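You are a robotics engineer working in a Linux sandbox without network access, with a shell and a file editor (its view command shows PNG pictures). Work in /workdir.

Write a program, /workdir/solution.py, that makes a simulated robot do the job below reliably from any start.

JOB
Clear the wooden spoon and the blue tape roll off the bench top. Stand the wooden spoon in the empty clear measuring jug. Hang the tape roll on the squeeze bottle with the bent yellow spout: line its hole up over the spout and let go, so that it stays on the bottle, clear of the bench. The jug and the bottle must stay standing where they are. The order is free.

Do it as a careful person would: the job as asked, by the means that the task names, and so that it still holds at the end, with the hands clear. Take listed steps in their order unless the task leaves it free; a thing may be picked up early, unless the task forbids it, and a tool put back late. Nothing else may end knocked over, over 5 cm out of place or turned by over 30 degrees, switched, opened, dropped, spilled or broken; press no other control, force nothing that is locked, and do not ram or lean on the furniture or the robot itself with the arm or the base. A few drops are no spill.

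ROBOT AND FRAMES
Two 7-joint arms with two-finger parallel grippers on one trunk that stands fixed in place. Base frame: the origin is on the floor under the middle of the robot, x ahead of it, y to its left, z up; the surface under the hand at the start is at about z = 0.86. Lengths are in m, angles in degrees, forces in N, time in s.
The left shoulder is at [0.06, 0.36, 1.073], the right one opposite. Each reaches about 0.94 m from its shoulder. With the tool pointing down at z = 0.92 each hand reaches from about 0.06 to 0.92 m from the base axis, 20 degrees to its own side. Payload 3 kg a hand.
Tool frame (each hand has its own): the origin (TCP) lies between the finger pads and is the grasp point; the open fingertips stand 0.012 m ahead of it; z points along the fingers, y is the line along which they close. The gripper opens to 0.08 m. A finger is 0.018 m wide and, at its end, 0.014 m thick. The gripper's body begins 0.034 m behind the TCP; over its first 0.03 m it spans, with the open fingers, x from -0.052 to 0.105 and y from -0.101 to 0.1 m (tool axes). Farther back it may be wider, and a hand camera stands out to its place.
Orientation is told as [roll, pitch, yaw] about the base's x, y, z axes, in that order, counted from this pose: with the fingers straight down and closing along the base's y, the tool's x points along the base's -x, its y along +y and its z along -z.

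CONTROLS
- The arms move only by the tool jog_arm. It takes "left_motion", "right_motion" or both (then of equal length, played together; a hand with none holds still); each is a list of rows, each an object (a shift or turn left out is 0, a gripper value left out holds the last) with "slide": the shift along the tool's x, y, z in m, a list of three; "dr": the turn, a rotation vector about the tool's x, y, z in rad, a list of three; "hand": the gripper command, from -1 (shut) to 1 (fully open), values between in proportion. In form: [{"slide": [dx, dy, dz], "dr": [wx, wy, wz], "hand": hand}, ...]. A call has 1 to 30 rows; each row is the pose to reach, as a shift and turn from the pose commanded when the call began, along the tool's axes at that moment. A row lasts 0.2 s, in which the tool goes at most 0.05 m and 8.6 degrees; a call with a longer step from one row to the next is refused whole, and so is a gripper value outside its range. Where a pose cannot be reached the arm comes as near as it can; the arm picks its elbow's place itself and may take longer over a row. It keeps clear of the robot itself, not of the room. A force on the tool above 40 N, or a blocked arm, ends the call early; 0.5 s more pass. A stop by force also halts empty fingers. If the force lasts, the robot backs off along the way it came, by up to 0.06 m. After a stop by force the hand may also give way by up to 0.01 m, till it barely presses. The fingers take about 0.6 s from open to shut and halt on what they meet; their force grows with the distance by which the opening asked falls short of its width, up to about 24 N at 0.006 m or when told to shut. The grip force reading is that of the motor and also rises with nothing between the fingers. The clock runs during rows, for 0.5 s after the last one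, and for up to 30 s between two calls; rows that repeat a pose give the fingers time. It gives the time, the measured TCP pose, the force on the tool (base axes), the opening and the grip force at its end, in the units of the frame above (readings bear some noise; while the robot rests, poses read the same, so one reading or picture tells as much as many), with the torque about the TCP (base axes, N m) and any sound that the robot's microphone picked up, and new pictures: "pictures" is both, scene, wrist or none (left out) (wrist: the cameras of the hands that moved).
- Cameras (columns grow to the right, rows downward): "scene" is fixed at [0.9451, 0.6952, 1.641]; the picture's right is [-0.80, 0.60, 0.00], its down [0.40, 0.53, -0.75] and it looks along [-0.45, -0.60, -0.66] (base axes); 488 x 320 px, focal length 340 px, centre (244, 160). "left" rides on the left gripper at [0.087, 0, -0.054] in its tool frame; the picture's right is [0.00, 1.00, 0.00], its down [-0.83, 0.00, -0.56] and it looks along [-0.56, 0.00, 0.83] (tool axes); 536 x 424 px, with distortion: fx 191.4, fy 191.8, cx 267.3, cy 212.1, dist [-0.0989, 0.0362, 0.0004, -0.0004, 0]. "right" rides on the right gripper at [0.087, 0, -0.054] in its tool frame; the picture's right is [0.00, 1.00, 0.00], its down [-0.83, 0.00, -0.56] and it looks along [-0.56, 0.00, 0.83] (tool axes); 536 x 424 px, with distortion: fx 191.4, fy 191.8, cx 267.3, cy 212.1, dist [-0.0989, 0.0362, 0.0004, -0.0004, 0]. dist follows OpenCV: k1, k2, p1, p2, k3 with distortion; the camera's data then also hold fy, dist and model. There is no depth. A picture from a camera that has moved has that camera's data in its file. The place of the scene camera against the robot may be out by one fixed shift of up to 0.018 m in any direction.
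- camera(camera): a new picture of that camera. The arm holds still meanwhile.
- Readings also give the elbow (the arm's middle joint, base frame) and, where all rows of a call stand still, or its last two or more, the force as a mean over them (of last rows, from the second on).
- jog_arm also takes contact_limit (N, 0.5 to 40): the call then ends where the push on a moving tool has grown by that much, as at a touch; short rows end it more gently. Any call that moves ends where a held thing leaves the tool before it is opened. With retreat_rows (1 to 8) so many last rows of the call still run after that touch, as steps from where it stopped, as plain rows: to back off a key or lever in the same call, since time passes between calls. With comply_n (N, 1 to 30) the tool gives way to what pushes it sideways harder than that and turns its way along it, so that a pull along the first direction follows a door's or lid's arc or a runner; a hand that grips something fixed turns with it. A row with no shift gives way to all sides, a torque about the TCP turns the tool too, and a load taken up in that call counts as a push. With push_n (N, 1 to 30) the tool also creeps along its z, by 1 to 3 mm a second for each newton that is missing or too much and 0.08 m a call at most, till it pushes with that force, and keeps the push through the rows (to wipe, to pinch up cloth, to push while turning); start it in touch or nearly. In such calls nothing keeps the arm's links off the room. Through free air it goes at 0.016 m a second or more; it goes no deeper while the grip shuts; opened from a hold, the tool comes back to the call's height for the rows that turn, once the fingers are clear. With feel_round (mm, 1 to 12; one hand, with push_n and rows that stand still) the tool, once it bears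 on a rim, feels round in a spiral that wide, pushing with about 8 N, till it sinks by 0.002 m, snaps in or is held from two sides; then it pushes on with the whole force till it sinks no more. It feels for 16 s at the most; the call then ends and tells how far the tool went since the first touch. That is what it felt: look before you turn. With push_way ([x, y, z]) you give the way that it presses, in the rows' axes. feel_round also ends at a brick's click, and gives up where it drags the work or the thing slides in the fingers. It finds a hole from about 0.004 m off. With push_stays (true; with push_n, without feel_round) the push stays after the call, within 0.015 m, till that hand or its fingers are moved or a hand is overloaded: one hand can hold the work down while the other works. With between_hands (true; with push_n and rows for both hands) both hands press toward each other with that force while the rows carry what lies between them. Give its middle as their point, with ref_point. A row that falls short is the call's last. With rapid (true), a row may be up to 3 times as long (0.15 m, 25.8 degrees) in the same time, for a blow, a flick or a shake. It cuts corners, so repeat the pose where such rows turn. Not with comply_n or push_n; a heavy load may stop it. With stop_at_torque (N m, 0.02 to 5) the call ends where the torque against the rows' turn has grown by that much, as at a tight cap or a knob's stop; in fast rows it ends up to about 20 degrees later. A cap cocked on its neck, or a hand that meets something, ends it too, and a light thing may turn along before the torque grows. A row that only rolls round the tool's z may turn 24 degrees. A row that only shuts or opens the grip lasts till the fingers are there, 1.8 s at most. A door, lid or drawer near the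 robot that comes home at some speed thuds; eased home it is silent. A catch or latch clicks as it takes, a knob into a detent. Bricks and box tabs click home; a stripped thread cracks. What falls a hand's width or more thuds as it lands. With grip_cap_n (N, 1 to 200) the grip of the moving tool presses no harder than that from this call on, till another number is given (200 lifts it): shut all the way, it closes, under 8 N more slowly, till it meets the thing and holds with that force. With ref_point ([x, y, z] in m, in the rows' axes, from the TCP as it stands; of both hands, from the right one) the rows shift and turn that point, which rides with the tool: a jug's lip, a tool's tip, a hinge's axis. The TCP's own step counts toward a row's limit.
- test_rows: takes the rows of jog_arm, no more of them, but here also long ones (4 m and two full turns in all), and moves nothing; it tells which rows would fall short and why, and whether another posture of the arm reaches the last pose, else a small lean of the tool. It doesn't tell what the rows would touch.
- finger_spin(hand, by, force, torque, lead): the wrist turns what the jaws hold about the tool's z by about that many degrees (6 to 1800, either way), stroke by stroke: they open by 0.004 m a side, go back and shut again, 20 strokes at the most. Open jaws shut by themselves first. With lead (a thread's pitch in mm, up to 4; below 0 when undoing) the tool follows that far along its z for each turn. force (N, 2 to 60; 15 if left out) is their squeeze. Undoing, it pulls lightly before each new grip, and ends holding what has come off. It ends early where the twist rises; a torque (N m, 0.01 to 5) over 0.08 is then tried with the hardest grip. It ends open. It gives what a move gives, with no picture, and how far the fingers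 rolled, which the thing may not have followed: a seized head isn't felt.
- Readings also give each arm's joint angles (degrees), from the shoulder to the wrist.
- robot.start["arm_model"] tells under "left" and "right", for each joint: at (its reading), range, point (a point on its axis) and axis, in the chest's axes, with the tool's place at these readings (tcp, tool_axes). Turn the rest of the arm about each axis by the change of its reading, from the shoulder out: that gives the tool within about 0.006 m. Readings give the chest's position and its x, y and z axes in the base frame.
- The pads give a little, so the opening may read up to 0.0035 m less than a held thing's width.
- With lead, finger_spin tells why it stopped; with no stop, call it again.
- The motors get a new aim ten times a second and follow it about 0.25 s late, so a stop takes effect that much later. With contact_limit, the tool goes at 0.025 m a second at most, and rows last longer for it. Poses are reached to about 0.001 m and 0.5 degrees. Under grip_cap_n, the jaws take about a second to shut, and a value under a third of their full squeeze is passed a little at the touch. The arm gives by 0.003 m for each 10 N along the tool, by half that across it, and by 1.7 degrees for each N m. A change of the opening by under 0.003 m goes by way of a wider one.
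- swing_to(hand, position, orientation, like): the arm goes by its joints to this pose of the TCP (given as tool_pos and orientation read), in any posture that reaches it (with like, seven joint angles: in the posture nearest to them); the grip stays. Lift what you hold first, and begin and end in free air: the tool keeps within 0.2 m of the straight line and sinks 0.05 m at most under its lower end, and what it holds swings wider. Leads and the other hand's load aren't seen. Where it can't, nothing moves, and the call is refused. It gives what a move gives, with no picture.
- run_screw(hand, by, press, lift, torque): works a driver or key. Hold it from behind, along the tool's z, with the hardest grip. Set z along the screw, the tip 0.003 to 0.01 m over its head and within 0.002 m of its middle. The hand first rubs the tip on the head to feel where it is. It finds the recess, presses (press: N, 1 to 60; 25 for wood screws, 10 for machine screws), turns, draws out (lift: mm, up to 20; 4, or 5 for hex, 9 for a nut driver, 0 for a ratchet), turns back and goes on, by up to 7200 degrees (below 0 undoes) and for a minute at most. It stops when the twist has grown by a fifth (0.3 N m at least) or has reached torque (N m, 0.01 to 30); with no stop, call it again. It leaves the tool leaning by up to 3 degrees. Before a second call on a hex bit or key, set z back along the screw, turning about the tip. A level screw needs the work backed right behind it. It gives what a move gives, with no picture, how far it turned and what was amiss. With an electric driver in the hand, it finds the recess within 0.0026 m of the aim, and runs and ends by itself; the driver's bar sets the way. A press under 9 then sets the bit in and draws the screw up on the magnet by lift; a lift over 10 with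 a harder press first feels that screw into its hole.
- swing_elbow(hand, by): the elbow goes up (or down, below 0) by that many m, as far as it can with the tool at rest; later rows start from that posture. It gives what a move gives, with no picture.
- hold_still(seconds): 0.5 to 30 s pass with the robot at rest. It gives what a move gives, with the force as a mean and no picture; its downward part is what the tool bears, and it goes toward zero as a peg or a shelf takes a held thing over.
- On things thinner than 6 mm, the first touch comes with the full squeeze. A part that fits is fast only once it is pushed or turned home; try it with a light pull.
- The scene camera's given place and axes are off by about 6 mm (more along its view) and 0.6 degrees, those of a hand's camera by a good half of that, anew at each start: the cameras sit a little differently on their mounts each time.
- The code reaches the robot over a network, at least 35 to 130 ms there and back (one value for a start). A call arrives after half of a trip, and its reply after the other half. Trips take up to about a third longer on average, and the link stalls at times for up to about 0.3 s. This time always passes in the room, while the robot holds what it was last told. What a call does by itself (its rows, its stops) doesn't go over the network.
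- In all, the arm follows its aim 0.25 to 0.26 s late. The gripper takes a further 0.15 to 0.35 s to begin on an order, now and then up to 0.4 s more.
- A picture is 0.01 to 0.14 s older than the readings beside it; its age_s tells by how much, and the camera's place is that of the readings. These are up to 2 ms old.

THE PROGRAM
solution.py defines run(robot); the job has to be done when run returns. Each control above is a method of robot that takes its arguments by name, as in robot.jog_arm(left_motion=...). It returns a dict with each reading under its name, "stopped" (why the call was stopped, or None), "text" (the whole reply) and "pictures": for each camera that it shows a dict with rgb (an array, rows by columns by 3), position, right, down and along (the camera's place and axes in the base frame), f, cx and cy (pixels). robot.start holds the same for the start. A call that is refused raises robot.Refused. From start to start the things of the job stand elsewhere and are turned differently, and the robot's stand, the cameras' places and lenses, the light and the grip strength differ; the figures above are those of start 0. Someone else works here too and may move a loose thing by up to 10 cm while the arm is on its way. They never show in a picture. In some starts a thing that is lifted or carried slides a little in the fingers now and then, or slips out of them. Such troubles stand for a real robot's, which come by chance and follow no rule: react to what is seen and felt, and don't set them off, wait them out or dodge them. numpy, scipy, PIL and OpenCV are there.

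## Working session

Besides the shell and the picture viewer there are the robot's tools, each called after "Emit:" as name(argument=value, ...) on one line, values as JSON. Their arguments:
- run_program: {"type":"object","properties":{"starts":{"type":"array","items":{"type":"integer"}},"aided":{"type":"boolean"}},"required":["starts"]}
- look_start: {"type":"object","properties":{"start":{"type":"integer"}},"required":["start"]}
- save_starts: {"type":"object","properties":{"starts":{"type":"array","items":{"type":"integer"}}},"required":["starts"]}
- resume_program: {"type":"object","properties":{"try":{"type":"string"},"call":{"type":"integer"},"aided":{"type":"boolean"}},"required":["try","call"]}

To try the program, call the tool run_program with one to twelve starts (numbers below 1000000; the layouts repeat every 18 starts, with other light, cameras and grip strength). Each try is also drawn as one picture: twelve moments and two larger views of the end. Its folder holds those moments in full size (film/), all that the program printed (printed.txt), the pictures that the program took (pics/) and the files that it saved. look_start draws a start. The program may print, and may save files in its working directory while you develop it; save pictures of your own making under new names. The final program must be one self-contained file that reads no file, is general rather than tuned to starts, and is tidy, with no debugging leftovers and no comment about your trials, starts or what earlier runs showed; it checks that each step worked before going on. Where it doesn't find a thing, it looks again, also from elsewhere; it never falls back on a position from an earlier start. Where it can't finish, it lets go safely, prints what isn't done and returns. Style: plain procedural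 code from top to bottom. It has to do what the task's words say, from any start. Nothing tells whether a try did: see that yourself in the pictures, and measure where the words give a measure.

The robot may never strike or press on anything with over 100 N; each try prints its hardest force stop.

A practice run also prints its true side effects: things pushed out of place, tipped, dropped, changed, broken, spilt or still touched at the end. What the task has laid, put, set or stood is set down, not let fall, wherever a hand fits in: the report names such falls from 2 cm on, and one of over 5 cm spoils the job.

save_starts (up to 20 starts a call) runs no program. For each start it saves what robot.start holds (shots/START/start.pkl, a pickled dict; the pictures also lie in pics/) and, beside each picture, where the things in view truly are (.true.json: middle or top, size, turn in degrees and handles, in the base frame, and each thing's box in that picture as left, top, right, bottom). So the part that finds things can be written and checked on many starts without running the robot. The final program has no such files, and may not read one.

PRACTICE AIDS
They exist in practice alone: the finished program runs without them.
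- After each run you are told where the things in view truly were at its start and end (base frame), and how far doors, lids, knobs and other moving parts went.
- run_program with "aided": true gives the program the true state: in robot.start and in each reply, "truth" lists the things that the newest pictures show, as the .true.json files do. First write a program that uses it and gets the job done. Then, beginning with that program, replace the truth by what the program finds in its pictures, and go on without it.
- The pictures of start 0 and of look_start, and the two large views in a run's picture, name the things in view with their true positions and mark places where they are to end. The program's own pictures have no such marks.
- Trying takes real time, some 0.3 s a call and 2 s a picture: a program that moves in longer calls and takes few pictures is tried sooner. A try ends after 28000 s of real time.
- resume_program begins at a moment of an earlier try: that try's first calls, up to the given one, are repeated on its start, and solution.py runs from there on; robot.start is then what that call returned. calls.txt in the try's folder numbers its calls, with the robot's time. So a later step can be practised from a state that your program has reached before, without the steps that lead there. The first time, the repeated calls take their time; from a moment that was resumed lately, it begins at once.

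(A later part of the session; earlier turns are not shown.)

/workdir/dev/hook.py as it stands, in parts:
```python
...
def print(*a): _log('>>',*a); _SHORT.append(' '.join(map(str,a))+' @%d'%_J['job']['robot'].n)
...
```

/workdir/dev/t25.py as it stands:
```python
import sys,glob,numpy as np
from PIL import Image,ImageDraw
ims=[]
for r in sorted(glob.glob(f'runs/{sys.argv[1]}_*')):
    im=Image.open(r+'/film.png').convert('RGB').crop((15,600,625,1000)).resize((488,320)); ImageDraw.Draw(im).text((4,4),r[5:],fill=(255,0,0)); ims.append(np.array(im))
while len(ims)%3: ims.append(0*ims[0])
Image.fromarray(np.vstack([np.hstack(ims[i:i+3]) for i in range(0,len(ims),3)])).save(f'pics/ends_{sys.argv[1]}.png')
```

Emit:
run_program(starts=[4026,4027,4028,4029,4030,4031,4032,4033,4034,4035,4036,4039])

```text
start 4026: the program ran to its end; ended at 394 s after 154 calls; force stops 0; side effects: none; picture: runs/056_start4026/film.png
truly, at the start (base frame, m): wooden spoon middle [0.648, -0.013, 0.868], turned -51.0 degrees; cloudy jug top [0.518, -0.356, 0.864], turned 155.0 degrees; masking tape roll middle [0.697, 0.393, 0.869], turned 9.0 degrees; wash bottle middle [0.557, 0.195, 0.965], turned 54.0 degrees
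truly, at the end (base frame, m): wooden spoon middle [0.547, -0.401, 0.983], turned 124.0 degrees; masking tape roll middle [0.555, 0.193, 1.004], turned -27.0 degrees; wash bottle middle [0.557, 0.195, 0.965], turned 54.0 degrees
truly, parts that move: upright clamp handle slides from 0 (shut) to -43 (open) mm: 0 at the start, 0 to 0 on the way, 0 at the end; upright clamp screw turns from 0 (shut) to 3700 (open) degrees: 7.3 at the start, 7.3 to 7.3 on the way, 7.3 at the end; upright clamp pad slides from -58 (shut) to 42 (open) mm: 0.1 at the start, 0.1 to 0.1 on the way, 0.1 at the end; dispenser trigger turns from 0 (shut) to 8 (open) degrees: -0 at the start, -0 to -0 on the way, -0 at the end; upper belt switch turns from -50 (shut) to 50 (open) degrees: 0 at the start, 0 to 0 on the way, 0 at the end; lower belt switch turns from -50 (shut) to 50 (open) degrees: 0 at the start, 0 to 0 on the way, 0 at the end; belt speed switch turns from -45 (shut) to 45 (open) degrees: -45 at the start, -45 to -45 on the way, -45 at the end; middle clamp screw turns from 0 (shut) to 3700 (open) degrees: 7.3 at the start, 7.3 to 7.3 on the way, 7.3 at the end
Setback: the spoon has been moved
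Setback: the tape is not in the fingers
Setback: the tape is not in the fingers
Done: the spoon is at the jug.
Done: the tape is at the bottle.

start 4027: the program ran to its end; ended at 225 s after 89 calls; force stops 0; side effects: none; picture: runs/056_start4027/film.png
truly, at the start (base frame, m): wooden spoon middle [0.681, 0.027, 0.868], turned 15.0 degrees; cloudy jug top [0.628, -0.144, 0.864], turned 89.0 degrees; masking tape roll middle [0.883, 0.249, 0.869], turned 32.0 degrees; wash bottle middle [0.673, 0.337, 0.965], turned 40.0 degrees; cloudy measuring jug middle [0.628, -0.157, 0.915], turned 89.0 degrees
truly, at the end (base frame, m): wooden spoon middle [0.591, -0.105, 0.982], turned -46.0 degrees; cloudy jug top [0.628, -0.144, 0.864], turned 89.0 degrees; masking tape roll middle [0.67, 0.339, 1.004], turned 149.0 degrees; wash bottle middle [0.673, 0.337, 0.965], turned 40.0 degrees
truly, parts that move: upright clamp handle slides from 0 (shut) to -43 (open) mm: 0 at the start, 0 to 0 on the way, 0 at the end; upright clamp screw turns from 0 (shut) to 3700 (open) degrees: 7.3 at the start, 7.3 to 7.3 on the way, 7.3 at the end; upper belt switch turns from -50 (shut) to 50 (open) degrees: 0 at the start, 0 to 0 on the way, 0 at the end; lower belt switch turns from -50 (shut) to 50 (open) degrees: 0 at the start, 0 to 0 on the way, 0 at the end; belt speed switch turns from -45 (shut) to 45 (open) degrees: -45 at the start, -45 to -45 on the way, -45 at the end; upright clamp pad slides from -58 (shut) to 42 (open) mm: 0.1 at the start, 0.1 to 0.1 on the way, 0.1 at the end; middle clamp screw turns from 0 (shut) to 3700 (open) degrees: 7.3 at the start, 7.3 to 7.3 on the way, 7.3 at the end
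Done: the spoon is at the jug.
Done: the tape is at the bottle.

start 4028: the program ran to its end; ended at 209 s after 86 calls; force stops 0; side effects: none; picture: runs/056_start4028/film.png
truly, at the start (base frame, m): wooden spoon middle [0.536, -0.118, 0.868], turned 136.0 degrees; cloudy jug top [0.583, -0.375, 0.864], turned -34.0 degrees; masking tape roll middle [0.673, 0.208, 0.869], turned -7.0 degrees; wash bottle middle [0.521, 0.346, 0.965], turned -45.0 degrees; cloudy measuring jug middle [0.572, -0.368, 0.915], turned -34.0 degrees; dispenser trigger middle [0.987, -0.17, 1.057], turned to -0.0 degrees (shut 0.0, open 8.0); upright clamp handle middle [0.857, 0.069, 1.062], slid to 0.0 (shut 0.0, open -0.043); upper belt switch middle [0.747, -0.529, 0.92], turned to 0.0 degrees (shut -50.0, open 50.0); right clamp middle [0.818, -0.273, 0.816], turned 98.0 degrees
truly, at the end (base frame, m): wooden spoon middle [0.553, -0.421, 0.982], turned 57.0 degrees; masking tape roll middle [0.519, 0.346, 1.004], turned -31.0 degrees; wash bottle middle [0.521, 0.346, 0.965], turned -45.0 degrees
truly, parts that move: dispenser trigger turns from 0 (shut) to 8 (open) degrees: -0 at the start, -0 to -0 on the way, -0 at the end; upright clamp handle slides from 0 (shut) to -43 (open) mm: 0 at the start, 0 to 0 on the way, 0 at the end; upper belt switch turns from -50 (shut) to 50 (open) degrees: 0 at the start, 0 to 0 on the way, 0 at the end; upright clamp screw turns from 0 (shut) to 3700 (open) degrees: 7.3 at the start, 7.3 to 7.3 on the way, 7.3 at the end; upright clamp pad slides from -58 (shut) to 42 (open) mm: 0.1 at the start, 0.1 to 0.1 on the way, 0.1 at the end; lower belt switch turns from -50 (shut) to 50 (open) degrees: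 0 at the start, 0 to 0 on the way, 0 at the end; belt speed switch turns from -45 (shut) to 45 (open) degrees: -45 at the start, -45 to -45 on the way, -45 at the end; middle clamp screw turns from 0 (shut) to 3700 (open) degrees: 7.3 at the start, 7.3 to 7.3 on the way, 7.3 at the end
Done: the spoon is at the jug.
Done: the tape is at the bottle.

start 4029: the program ran to its end; ended at 206 s after 87 calls; force stops 0; side effects: none; picture: runs/056_start4029/film.png
truly, at the start (base frame, m): wooden spoon middle [0.61, 0.002, 0.868], turned -33.0 degrees; cloudy jug top [0.574, -0.263, 0.864], turned -70.0 degrees; masking tape roll middle [0.808, 0.465, 0.869], turned -53.0 degrees; wash bottle middle [0.598, 0.268, 0.965], turned -154.0 degrees; cloudy measuring jug middle [0.569, -0.251, 0.915], turned -70.0 degrees
truly, at the end (base frame, m): wooden spoon middle [0.534, -0.227, 0.983], turned -42.0 degrees; masking tape roll middle [0.598, 0.27, 1.004], turned -101.0 degrees; wash bottle middle [0.598, 0.268, 0.965], turned -154.0 degrees
truly, parts that move: upright clamp handle slides from 0 (shut) to -43 (open) mm: 0 at the start, 0 to 0 on the way, 0 at the end; upright clamp screw turns from 0 (shut) to 3700 (open) degrees: 7.3 at the start, 7.3 to 7.3 on the way, 7.3 at the end; upright clamp pad slides from -58 (shut) to 42 (open) mm: 0.1 at the start, 0.1 to 0.1 on the way, 0.1 at the end; dispenser trigger turns from 0 (shut) to 8 (open) degrees: -0 at the start, -0 to -0 on the way, -0 at the end; upper belt switch turns from -50 (shut) to 50 (open) degrees: 0 at the start, 0 to 0 on the way, 0 at the end; lower belt switch turns from -50 (shut) to 50 (open) degrees: 0 at the start, 0 to 0 on the way, 0 at the end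; belt speed switch turns from -45 (shut) to 45 (open) degrees: -45 at the start, -45 to -45 on the way, -45 at the end; middle clamp screw turns from 0 (shut) to 3700 (open) degrees: 7.3 at the start, 7.3 to 7.3 on the way, 7.3 at the end
Done: the spoon is at the jug.
Done: the tape is at the bottle.

start 4030: the program ran to its end; ended at 280 s after 112 calls; force stops 0; side effects: none; picture: runs/056_start4030/film.png
truly, at the start (base frame, m): wooden spoon middle [0.619, 0.064, 0.868], turned -4.0 degrees; cloudy jug top [0.718, -0.347, 0.864], turned 52.0 degrees; masking tape roll middle [0.865, 0.418, 0.869], turned 70.0 degrees; wash bottle middle [0.666, 0.359, 0.965], turned 167.0 degrees
truly, at the end (base frame, m): wooden spoon middle [0.693, -0.298, 0.982], turned -64.0 degrees; masking tape roll middle [0.667, 0.356, 1.004], turned -169.0 degrees; wash bottle middle [0.666, 0.359, 0.965], turned 167.0 degrees
truly, parts that move: upright clamp handle slides from 0 (shut) to -43 (open) mm: 0 at the start, 0 to 0 on the way, 0 at the end; upright clamp screw turns from 0 (shut) to 3700 (open) degrees: 7.3 at the start, 7.3 to 7.3 on the way, 7.3 at the end; upper belt switch turns from -50 (shut) to 50 (open) degrees: 0 at the start, 0 to 0 on the way, 0 at the end; lower belt switch turns from -50 (shut) to 50 (open) degrees: 0 at the start, 0 to 0 on the way, 0 at the end; belt speed switch turns from -45 (shut) to 45 (open) degrees: -45 at the start, -45 to -45 on the way, -45 at the end; upright clamp pad slides from -58 (shut) to 42 (open) mm: 0.1 at the start, 0.1 to 0.1 on the way, 0.1 at the end; middle clamp screw turns from 0 (shut) to 3700 (open) degrees: 7.3 at the start, 7.3 to 7.3 on the way, 7.3 at the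 end; dispenser trigger turns from 0 (shut) to 8 (open) degrees: -0 at the start, -0 to -0 on the way, -0 at the end
Setback: the spoon is not in the fingers
Done: the spoon is at the jug.
Done: the tape is at the bottle.

start 4031: the program ran to its end; ended at 263 s after 106 calls; force stops 0; side effects: none; picture: runs/056_start4031/film.png
truly, at the start (base frame, m): wooden spoon middle [0.6, -0.018, 0.868], turned 153.0 degrees; cloudy jug top [0.536, -0.191, 0.864], turned 0.0 degrees; masking tape roll middle [0.684, 0.416, 0.869], turned 122.0 degrees; wash bottle middle [0.57, 0.251, 0.965], turned 58.0 degrees; cloudy measuring jug middle [0.523, -0.191, 0.915], turned 0.0 degrees; upright clamp handle middle [0.907, 0.069, 1.062], slid to 0.0 (shut 0.0, open -0.043)
truly, at the end (base frame, m): wooden spoon middle [0.524, -0.244, 0.983], turned 75.0 degrees; cloudy jug top [0.536, -0.191, 0.864], turned 0.0 degrees; masking tape roll middle [0.571, 0.248, 1.004], turned -35.0 degrees; wash bottle middle [0.57, 0.251, 0.965], turned 58.0 degrees
truly, parts that move: upright clamp handle slides from 0 (shut) to -43 (open) mm: 0 at the start, 0 to 0 on the way, 0 at the end; upright clamp screw turns from 0 (shut) to 3700 (open) degrees: 7.3 at the start, 7.3 to 7.3 on the way, 7.3 at the end; upright clamp pad slides from -58 (shut) to 42 (open) mm: 0.1 at the start, 0.1 to 0.1 on the way, 0.1 at the end; dispenser trigger turns from 0 (shut) to 8 (open) degrees: -0 at the start, -0 to -0 on the way, -0 at the end; upper belt switch turns from -50 (shut) to 50 (open) degrees: 0 at the start, 0 to 0 on the way, 0 at the end; lower belt switch turns from -50 (shut) to 50 (open) degrees: 0 at the start, 0 to 0 on the way, 0 at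 the end; belt speed switch turns from -45 (shut) to 45 (open) degrees: -45 at the start, -45 to -45 on the way, -45 at the end; middle clamp screw turns from 0 (shut) to 3700 (open) degrees: 7.3 at the start, 7.3 to 7.3 on the way, 7.3 at the end
Setback: the tape has been moved
Done: the spoon is at the jug.
Done: the tape is at the bottle.

start 4032: the program ran to its end; ended at 222 s after 91 calls; force stops 0; side effects: none; picture: runs/056_start4032/film.png
truly, at the start (base frame, m): wooden spoon middle [0.586, -0.191, 0.868], turned 11.0 degrees; cloudy jug top [0.621, -0.419, 0.864], turned -107.0 degrees; masking tape roll middle [0.638, 0.416, 0.869], turned -83.0 degrees; wash bottle middle [0.575, 0.171, 0.965], turned 80.0 degrees; cloudy measuring jug middle [0.625, -0.406, 0.915], turned -107.0 degrees; upright clamp handle middle [0.907, 0.069, 1.062], slid to 0.0 (shut 0.0, open -0.043)
truly, at the end (base frame, m): wooden spoon middle [0.594, -0.371, 0.982], turned -60.0 degrees; cloudy jug top [0.621, -0.419, 0.864], turned -107.0 degrees; masking tape roll middle [0.579, 0.169, 1.004], turned 150.0 degrees; wash bottle middle [0.575, 0.171, 0.965], turned 80.0 degrees
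truly, parts that move: upright clamp handle slides from 0 (shut) to -43 (open) mm: 0 at the start, 0 to 0 on the way, 0 at the end; upright clamp screw turns from 0 (shut) to 3700 (open) degrees: 7.3 at the start, 7.3 to 7.3 on the way, 7.3 at the end; upright clamp pad slides from -58 (shut) to 42 (open) mm: 0.1 at the start, 0.1 to 0.1 on the way, 0.1 at the end; dispenser trigger turns from 0 (shut) to 8 (open) degrees: -0 at the start, -0 to -0 on the way, -0 at the end; upper belt switch turns from -50 (shut) to 50 (open) degrees: 0 at the start, 0 to 0 on the way, 0 at the end; lower belt switch turns from -50 (shut) to 50 (open) degrees: 0 at the start, 0 to 0 on the way, 0 at the end; belt speed switch turns from -45 (shut) to 45 (open) degrees: -45 at the start, -45 to -45 on the way, -45 at the end; middle clamp screw turns from 0 (shut) to 3700 (open) degrees: 7.3 at the start, 7.3 to 7.3 on the way, 7.3 at the end
Done: the spoon is at the jug.
Done: the tape is at the bottle.

start 4033: the program ran to its end; ended at 389 s after 153 calls; force stops 0; side effects: none; picture: runs/056_start4033/film.png
truly, at the start (base frame, m): wooden spoon middle [0.783, -0.043, 0.868], turned -97.0 degrees; cloudy jug top [0.607, -0.212, 0.864], turned 15.0 degrees; masking tape roll middle [0.611, 0.215, 0.869], turned -138.0 degrees; wash bottle middle [0.779, 0.188, 0.965], turned -121.0 degrees; cloudy measuring jug middle [0.594, -0.215, 0.915], turned 15.0 degrees
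truly, at the end (base frame, m): wooden spoon middle [0.595, -0.265, 0.983], turned 76.0 degrees; masking tape roll middle [0.779, 0.19, 1.004], turned -85.0 degrees; wash bottle middle [0.779, 0.188, 0.965], turned -121.0 degrees
truly, parts that move: upright clamp handle slides from 0 (shut) to -43 (open) mm: 0 at the start, 0 to 0 on the way, 0 at the end; upright clamp screw turns from 0 (shut) to 3700 (open) degrees: 7.3 at the start, 7.3 to 7.3 on the way, 7.3 at the end; upper belt switch turns from -50 (shut) to 50 (open) degrees: 0 at the start, 0 to 0 on the way, 0 at the end; lower belt switch turns from -50 (shut) to 50 (open) degrees: 0 at the start, 0 to 0 on the way, 0 at the end; belt speed switch turns from -45 (shut) to 45 (open) degrees: -45 at the start, -45 to -45 on the way, -45 at the end; upright clamp pad slides from -58 (shut) to 42 (open) mm: 0.1 at the start, 0.1 to 0.1 on the way, 0.1 at the end; middle clamp screw turns from 0 (shut) to 3700 (open) degrees: 7.3 at the start, 7.3 to 7.3 on the way, 7.3 at the end; right clamp screw turns from 0 (shut) to 3700 (open) degrees: 7.3 at the start, 7.3 to 7.3 on the way, 7.3 at the end
Setback: the spoon has been moved
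Setback: the spoon is not in the fingers
Setback: the spoon is not in the fingers
Done: the spoon is at the jug.
Done: the tape is at the bottle.

start 4034: the program ran to its end; ended at 215 s after 86 calls; force stops 0; side effects: none; picture: runs/056_start4034/film.png
truly, at the start (base frame, m): wooden spoon middle [0.49, -0.005, 0.868], turned -75.0 degrees; cloudy jug top [0.5, -0.417, 0.864], turned -17.0 degrees; masking tape roll middle [0.534, 0.344, 0.869], turned 104.0 degrees; wash bottle middle [0.641, 0.177, 0.965], turned -95.0 degrees; upright clamp handle middle [0.807, 0.069, 1.062], slid to 0.0 (shut 0.0, open -0.043); dispenser trigger middle [0.937, -0.17, 1.057], turned to -0.0 degrees (shut 0.0, open 8.0); cloudy measuring jug middle [0.487, -0.413, 0.915], turned -17.0 degrees; upright clamp screw middle [0.818, 0.068, 0.986], turned to 7.3 degrees (shut 0.0, open 3700.0); batter dispenser middle [0.976, -0.15, 1.037], turned -153.0 degrees
truly, at the end (base frame, m): wooden spoon middle [0.474, -0.369, 0.982], turned -61.0 degrees; masking tape roll middle [0.645, 0.178, 1.004], turned 14.0 degrees; wash bottle middle [0.641, 0.177, 0.965], turned -95.0 degrees; cloudy measuring jug middle [0.487, -0.414, 0.915], turned -17.0 degrees
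truly, parts that move: upright clamp handle slides from 0 (shut) to -43 (open) mm: 0 at the start, 0 to 0 on the way, 0 at the end; dispenser trigger turns from 0 (shut) to 8 (open) degrees: -0 at the start, -0 to -0 on the way, -0 at the end; upright clamp screw turns from 0 (shut) to 3700 (open) degrees: 7.3 at the start, 7.3 to 7.3 on the way, 7.3 at the end; upright clamp pad slides from -58 (shut) to 42 (open) mm: 0.1 at the start, 0.1 to 0.1 on the way, 0.1 at the end; upper belt switch turns from -50 (shut) to 50 (open) degrees: 0 at the start, 0 to 0 on the way, 0 at the end; lower belt switch turns from -50 (shut) to 50 (open) degrees: 0 at the start, 0 to 0 on the way, 0 at the end; belt speed switch turns from -45 (shut) to 45 (open) degrees: -45 at the start, -45 to -45 on the way, -45 at the end; middle clamp screw turns from 0 (shut) to 3700 (open) degrees: 7.3 at the start, 7.3 to 7.3 on the way, 7.3 at the end
Done: the spoon is at the jug.
Done: the tape is at the bottle.

start 4035: the program ran to its end; ended at 211 s after 88 calls; force stops 0; side effects: none; picture: runs/056_start4035/film.png
truly, at the start (base frame, m): wooden spoon middle [0.636, -0.007, 0.868], turned -17.0 degrees; cloudy jug top [0.617, -0.42, 0.864], turned 50.0 degrees; masking tape roll middle [0.693, 0.394, 0.869], turned -100.0 degrees; wash bottle middle [0.65, 0.164, 0.965], turned -67.0 degrees; upright clamp handle middle [0.907, 0.069, 1.062], slid to 0.0 (shut 0.0, open -0.043)
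truly, at the end (base frame, m): wooden spoon middle [0.597, -0.37, 0.983], turned -70.0 degrees; cloudy jug top [0.617, -0.42, 0.864], turned 50.0 degrees; masking tape roll middle [0.65, 0.164, 1.004], turned -115.0 degrees; wash bottle middle [0.65, 0.164, 0.965], turned -67.0 degrees
truly, parts that move: upright clamp handle slides from 0 (shut) to -43 (open) mm: 0 at the start, 0 to 0 on the way, 0 at the end; upright clamp screw turns from 0 (shut) to 3700 (open) degrees: 7.3 at the start, 7.3 to 7.3 on the way, 7.3 at the end; upright clamp pad slides from -58 (shut) to 42 (open) mm: 0.1 at the start, 0.1 to 0.1 on the way, 0.1 at the end; dispenser trigger turns from 0 (shut) to 8 (open) degrees: -0 at the start, -0 to -0 on the way, -0 at the end; upper belt switch turns from -50 (shut) to 50 (open) degrees: 0 at the start, 0 to 0 on the way, 0 at the end; lower belt switch turns from -50 (shut) to 50 (open) degrees: 0 at the start, 0 to 0 on the way, 0 at the end; belt speed switch turns from -45 (shut) to 45 (open) degrees: -45 at the start, -45 to -45 on the way, -45 at the end; middle clamp screw turns from 0 (shut) to 3700 (open) degrees: 7.3 at the start, 7.3 to 7.3 on the way, 7.3 at the end
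Done: the spoon is at the jug.
Done: the tape is at the bottle.

start 4036: the program ran to its end; ended at 271 s after 109 calls; force stops 0; side effects: none; picture: runs/056_start4036/film.png
truly, at the start (base frame, m): wooden spoon middle [0.717, -0.019, 0.868], turned -48.0 degrees; cloudy jug top [0.68, -0.431, 0.864], turned -31.0 degrees; masking tape roll middle [0.621, 0.449, 0.869], turned -155.0 degrees; wash bottle middle [0.57, 0.29, 0.965], turned 62.0 degrees
truly, at the end (base frame, m): wooden spoon middle [0.658, -0.382, 0.983], turned -65.0 degrees; masking tape roll middle [0.572, 0.287, 1.004], turned 43.0 degrees; wash bottle middle [0.57, 0.29, 0.965], turned 62.0 degrees
truly, parts that move: upright clamp handle slides from 0 (shut) to -43 (open) mm: 0 at the start, 0 to 0 on the way, 0 at the end; upright clamp screw turns from 0 (shut) to 3700 (open) degrees: 7.3 at the start, 7.3 to 7.3 on the way, 7.3 at the end; upper belt switch turns from -50 (shut) to 50 (open) degrees: 0 at the start, 0 to 0 on the way, 0 at the end; lower belt switch turns from -50 (shut) to 50 (open) degrees: 0 at the start, 0 to 0 on the way, 0 at the end; belt speed switch turns from -45 (shut) to 45 (open) degrees: -45 at the start, -45 to -45 on the way, -45 at the end; upright clamp pad slides from -58 (shut) to 42 (open) mm: 0.1 at the start, 0.1 to 0.1 on the way, 0.1 at the end; middle clamp screw turns from 0 (shut) to 3700 (open) degrees: 7.3 at the start, 7.3 to 7.3 on the way, 7.3 at the end; dispenser trigger turns from 0 (shut) to 8 (open) degrees: -0 at the start, -0 to -0 on the way, -0 at the end
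Setback: the spoon has been moved
Done: the spoon is at the jug.
Done: the tape is at the bottle.

start 4039: the program ran to its end; ended at 329 s after 131 calls; force stops 0; side effects: none; picture: runs/056_start4039/film.png
truly, at the start (base frame, m): wooden spoon middle [0.589, 0.099, 0.868], turned 113.0 degrees; cloudy jug top [0.751, -0.391, 0.864], turned 113.0 degrees; masking tape roll middle [0.862, 0.377, 0.869], turned -140.0 degrees; wash bottle middle [0.753, 0.163, 0.965], turned -179.0 degrees; cloudy measuring jug middle [0.756, -0.403, 0.915], turned 113.0 degrees; upright clamp handle middle [0.957, 0.019, 1.062], slid to 0.0 (shut 0.0, open -0.043)
truly, at the end (base frame, m): wooden spoon middle [0.73, -0.441, 0.982], turned 69.0 degrees; cloudy jug top [0.751, -0.391, 0.864], turned 113.0 degrees; masking tape roll middle [0.753, 0.164, 1.004], turned 137.0 degrees; wash bottle middle [0.753, 0.163, 0.965], turned -179.0 degrees
truly, parts that move: upright clamp handle slides from 0 (shut) to -43 (open) mm: 0 at the start, 0 to 0 on the way, 0 at the end; upright clamp screw turns from 0 (shut) to 3700 (open) degrees: 7.3 at the start, 7.3 to 7.3 on the way, 7.3 at the end; upper belt switch turns from -50 (shut) to 50 (open) degrees: 0 at the start, 0 to 0 on the way, 0 at the end; lower belt switch turns from -50 (shut) to 50 (open) degrees: 0 at the start, 0 to 0 on the way, 0 at the end; belt speed switch turns from -45 (shut) to 45 (open) degrees: -45 at the start, -45 to -45 on the way, -45 at the end; upright clamp pad slides from -58 (shut) to 42 (open) mm: 0.1 at the start, 0.1 to 0.1 on the way, 0.1 at the end; middle clamp screw turns from 0 (shut) to 3700 (open) degrees: 7.3 at the start, 7.3 to 7.3 on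 the way, 7.3 at the end; dispenser trigger turns from 0 (shut) to 8 (open) degrees: -0 at the start, -0 to -0 on the way, -0 at the end
Setback: the spoon is not in the fingers
Setback: the spoon is not in the fingers
Done: the spoon is at the jug.
Done: the tape is at the bottle.
```

```bash
cd /workdir && OMP_NUM_THREADS=1 python3 dev/t25.py 056; for r in runs/053_* runs/056_*; do echo $r $(grep -c "not in the fingers" $r/printed.txt) $(grep -c "has been moved" $r/printed.txt); done | awk '{s+=$2; t+=($2>0); m+=($3>0)} END {print "slips",s,"tries with slips",t,"tries with a moved thing",m}'
```

```text
slips 12 tries with slips 8 tries with a moved thing 9
```

View /workdir/pics/ends_056.png

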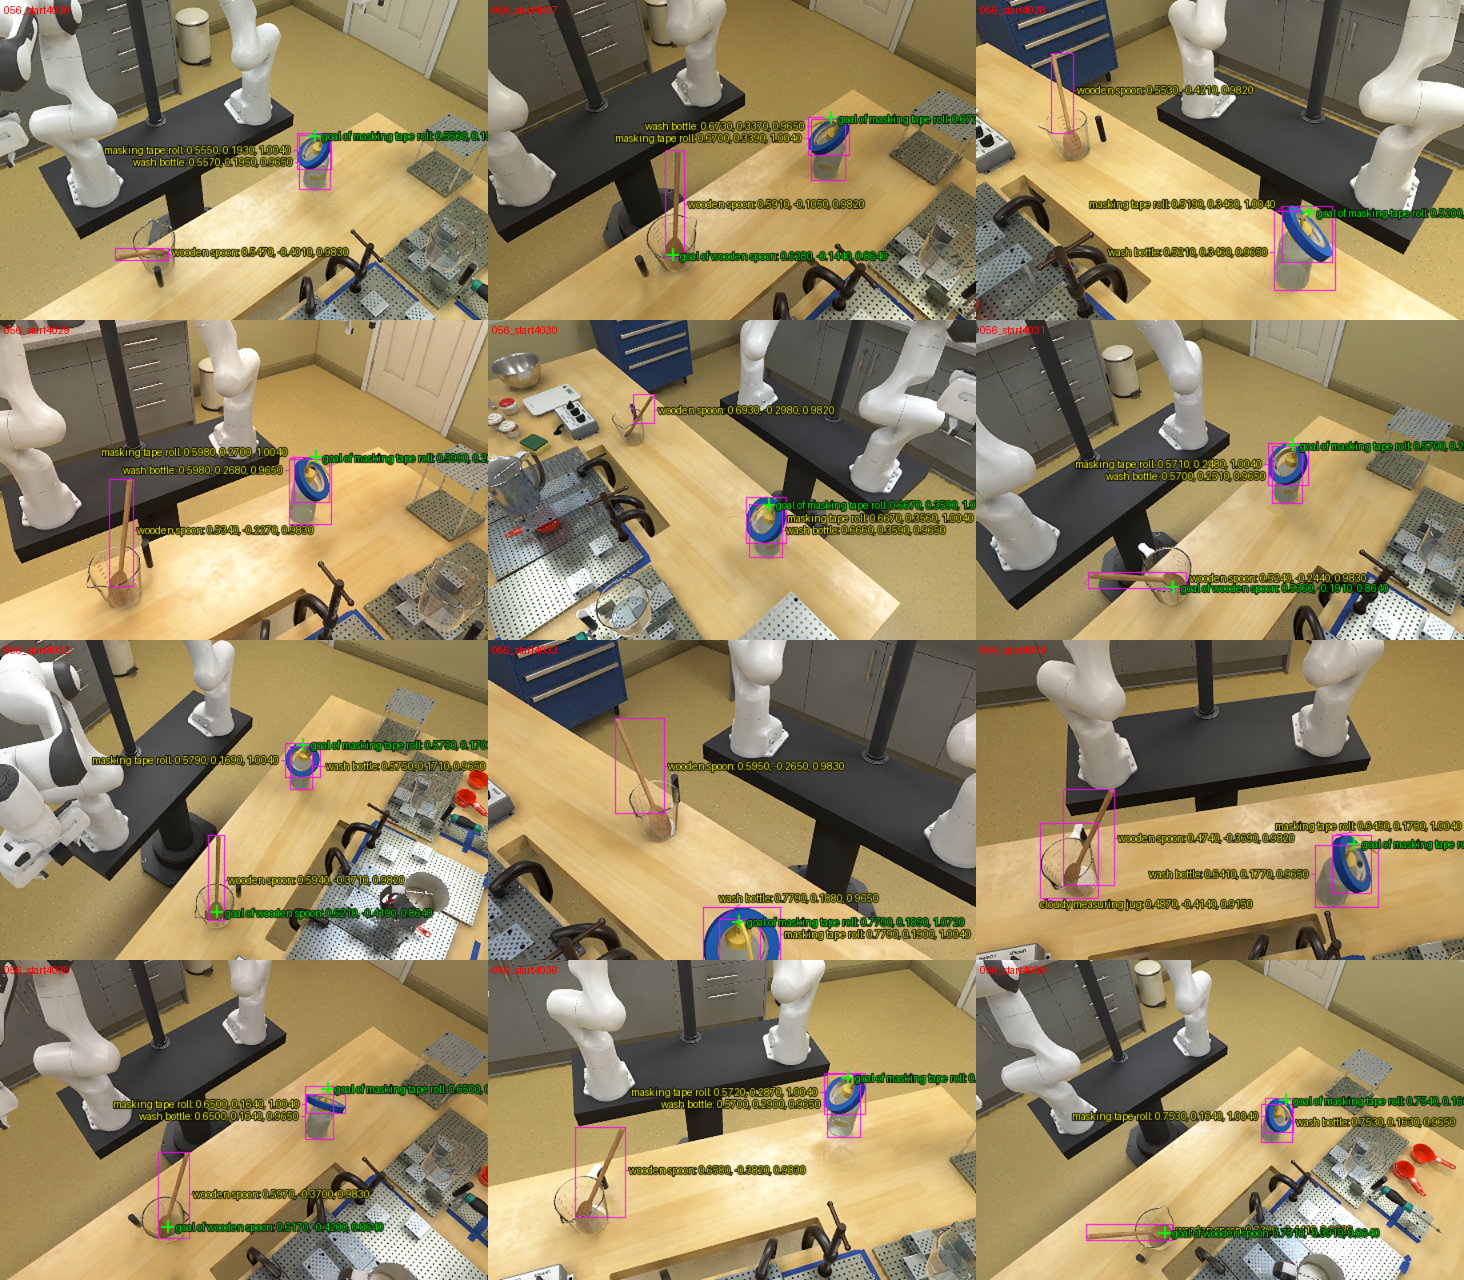

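```bash
cd /workdir && md5sum solution.py runs/053_start4014/solution.py runs/056_start4039/solution.py && python3 - <<'E'
import ast,re,collections
s=open('solution.py').read(); t=ast.parse(s)
used=collections.Counter(n.id for n in ast.walk(t) if isinstance(n,ast.Name) and isinstance(n.ctx,ast.Load))
names=[n.name for n in t.body if isinstance(n,(ast.FunctionDef,ast.ClassDef))]+[x.id for n in t.body if isinstance(n,ast.Assign) for g in n.targets for x in ast.walk(g) if isinstance(x,ast.Name)]
print('unused:',[n for n in names if not used[n]])
print('imports:',[ast.unparse(n) for n in t.body if isinstance(n,(ast.Import,ast.ImportFrom))])
print('file or aid use:',re.findall(r'\bopen\(|truth|pickle|np\.load|imread',s))
E
grep -n "print(" solution.py
```

```text
313c35df7e12312f4eb053b60fc4e213  solution.py
313c35df7e12312f4eb053b60fc4e213  runs/053_start4014/solution.py
313c35df7e12312f4eb053b60fc4e213  runs/056_start4039/solution.py
unused: []
imports: ['import itertools', 'import cv2', 'import numpy as np', 'from scipy import ndimage, optimize', 'from scipy.spatial.distance import cdist', 'from scipy.spatial.transform import Rotation, Slerp']
file or aid use: []
1277:        print('While backing out:', setback)
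1317:            print('Setback:', setback)
1328:            print('Setback:', setback)
1332:            print('Impasse:', impasse)
1346:            print(f"The {job['held']['name']} could not be laid down.")
1350:            print(f'Done: the {name} is at the {home}.')
1352:            print(f'Not done: the {name} is not seen at the {home}.')
```

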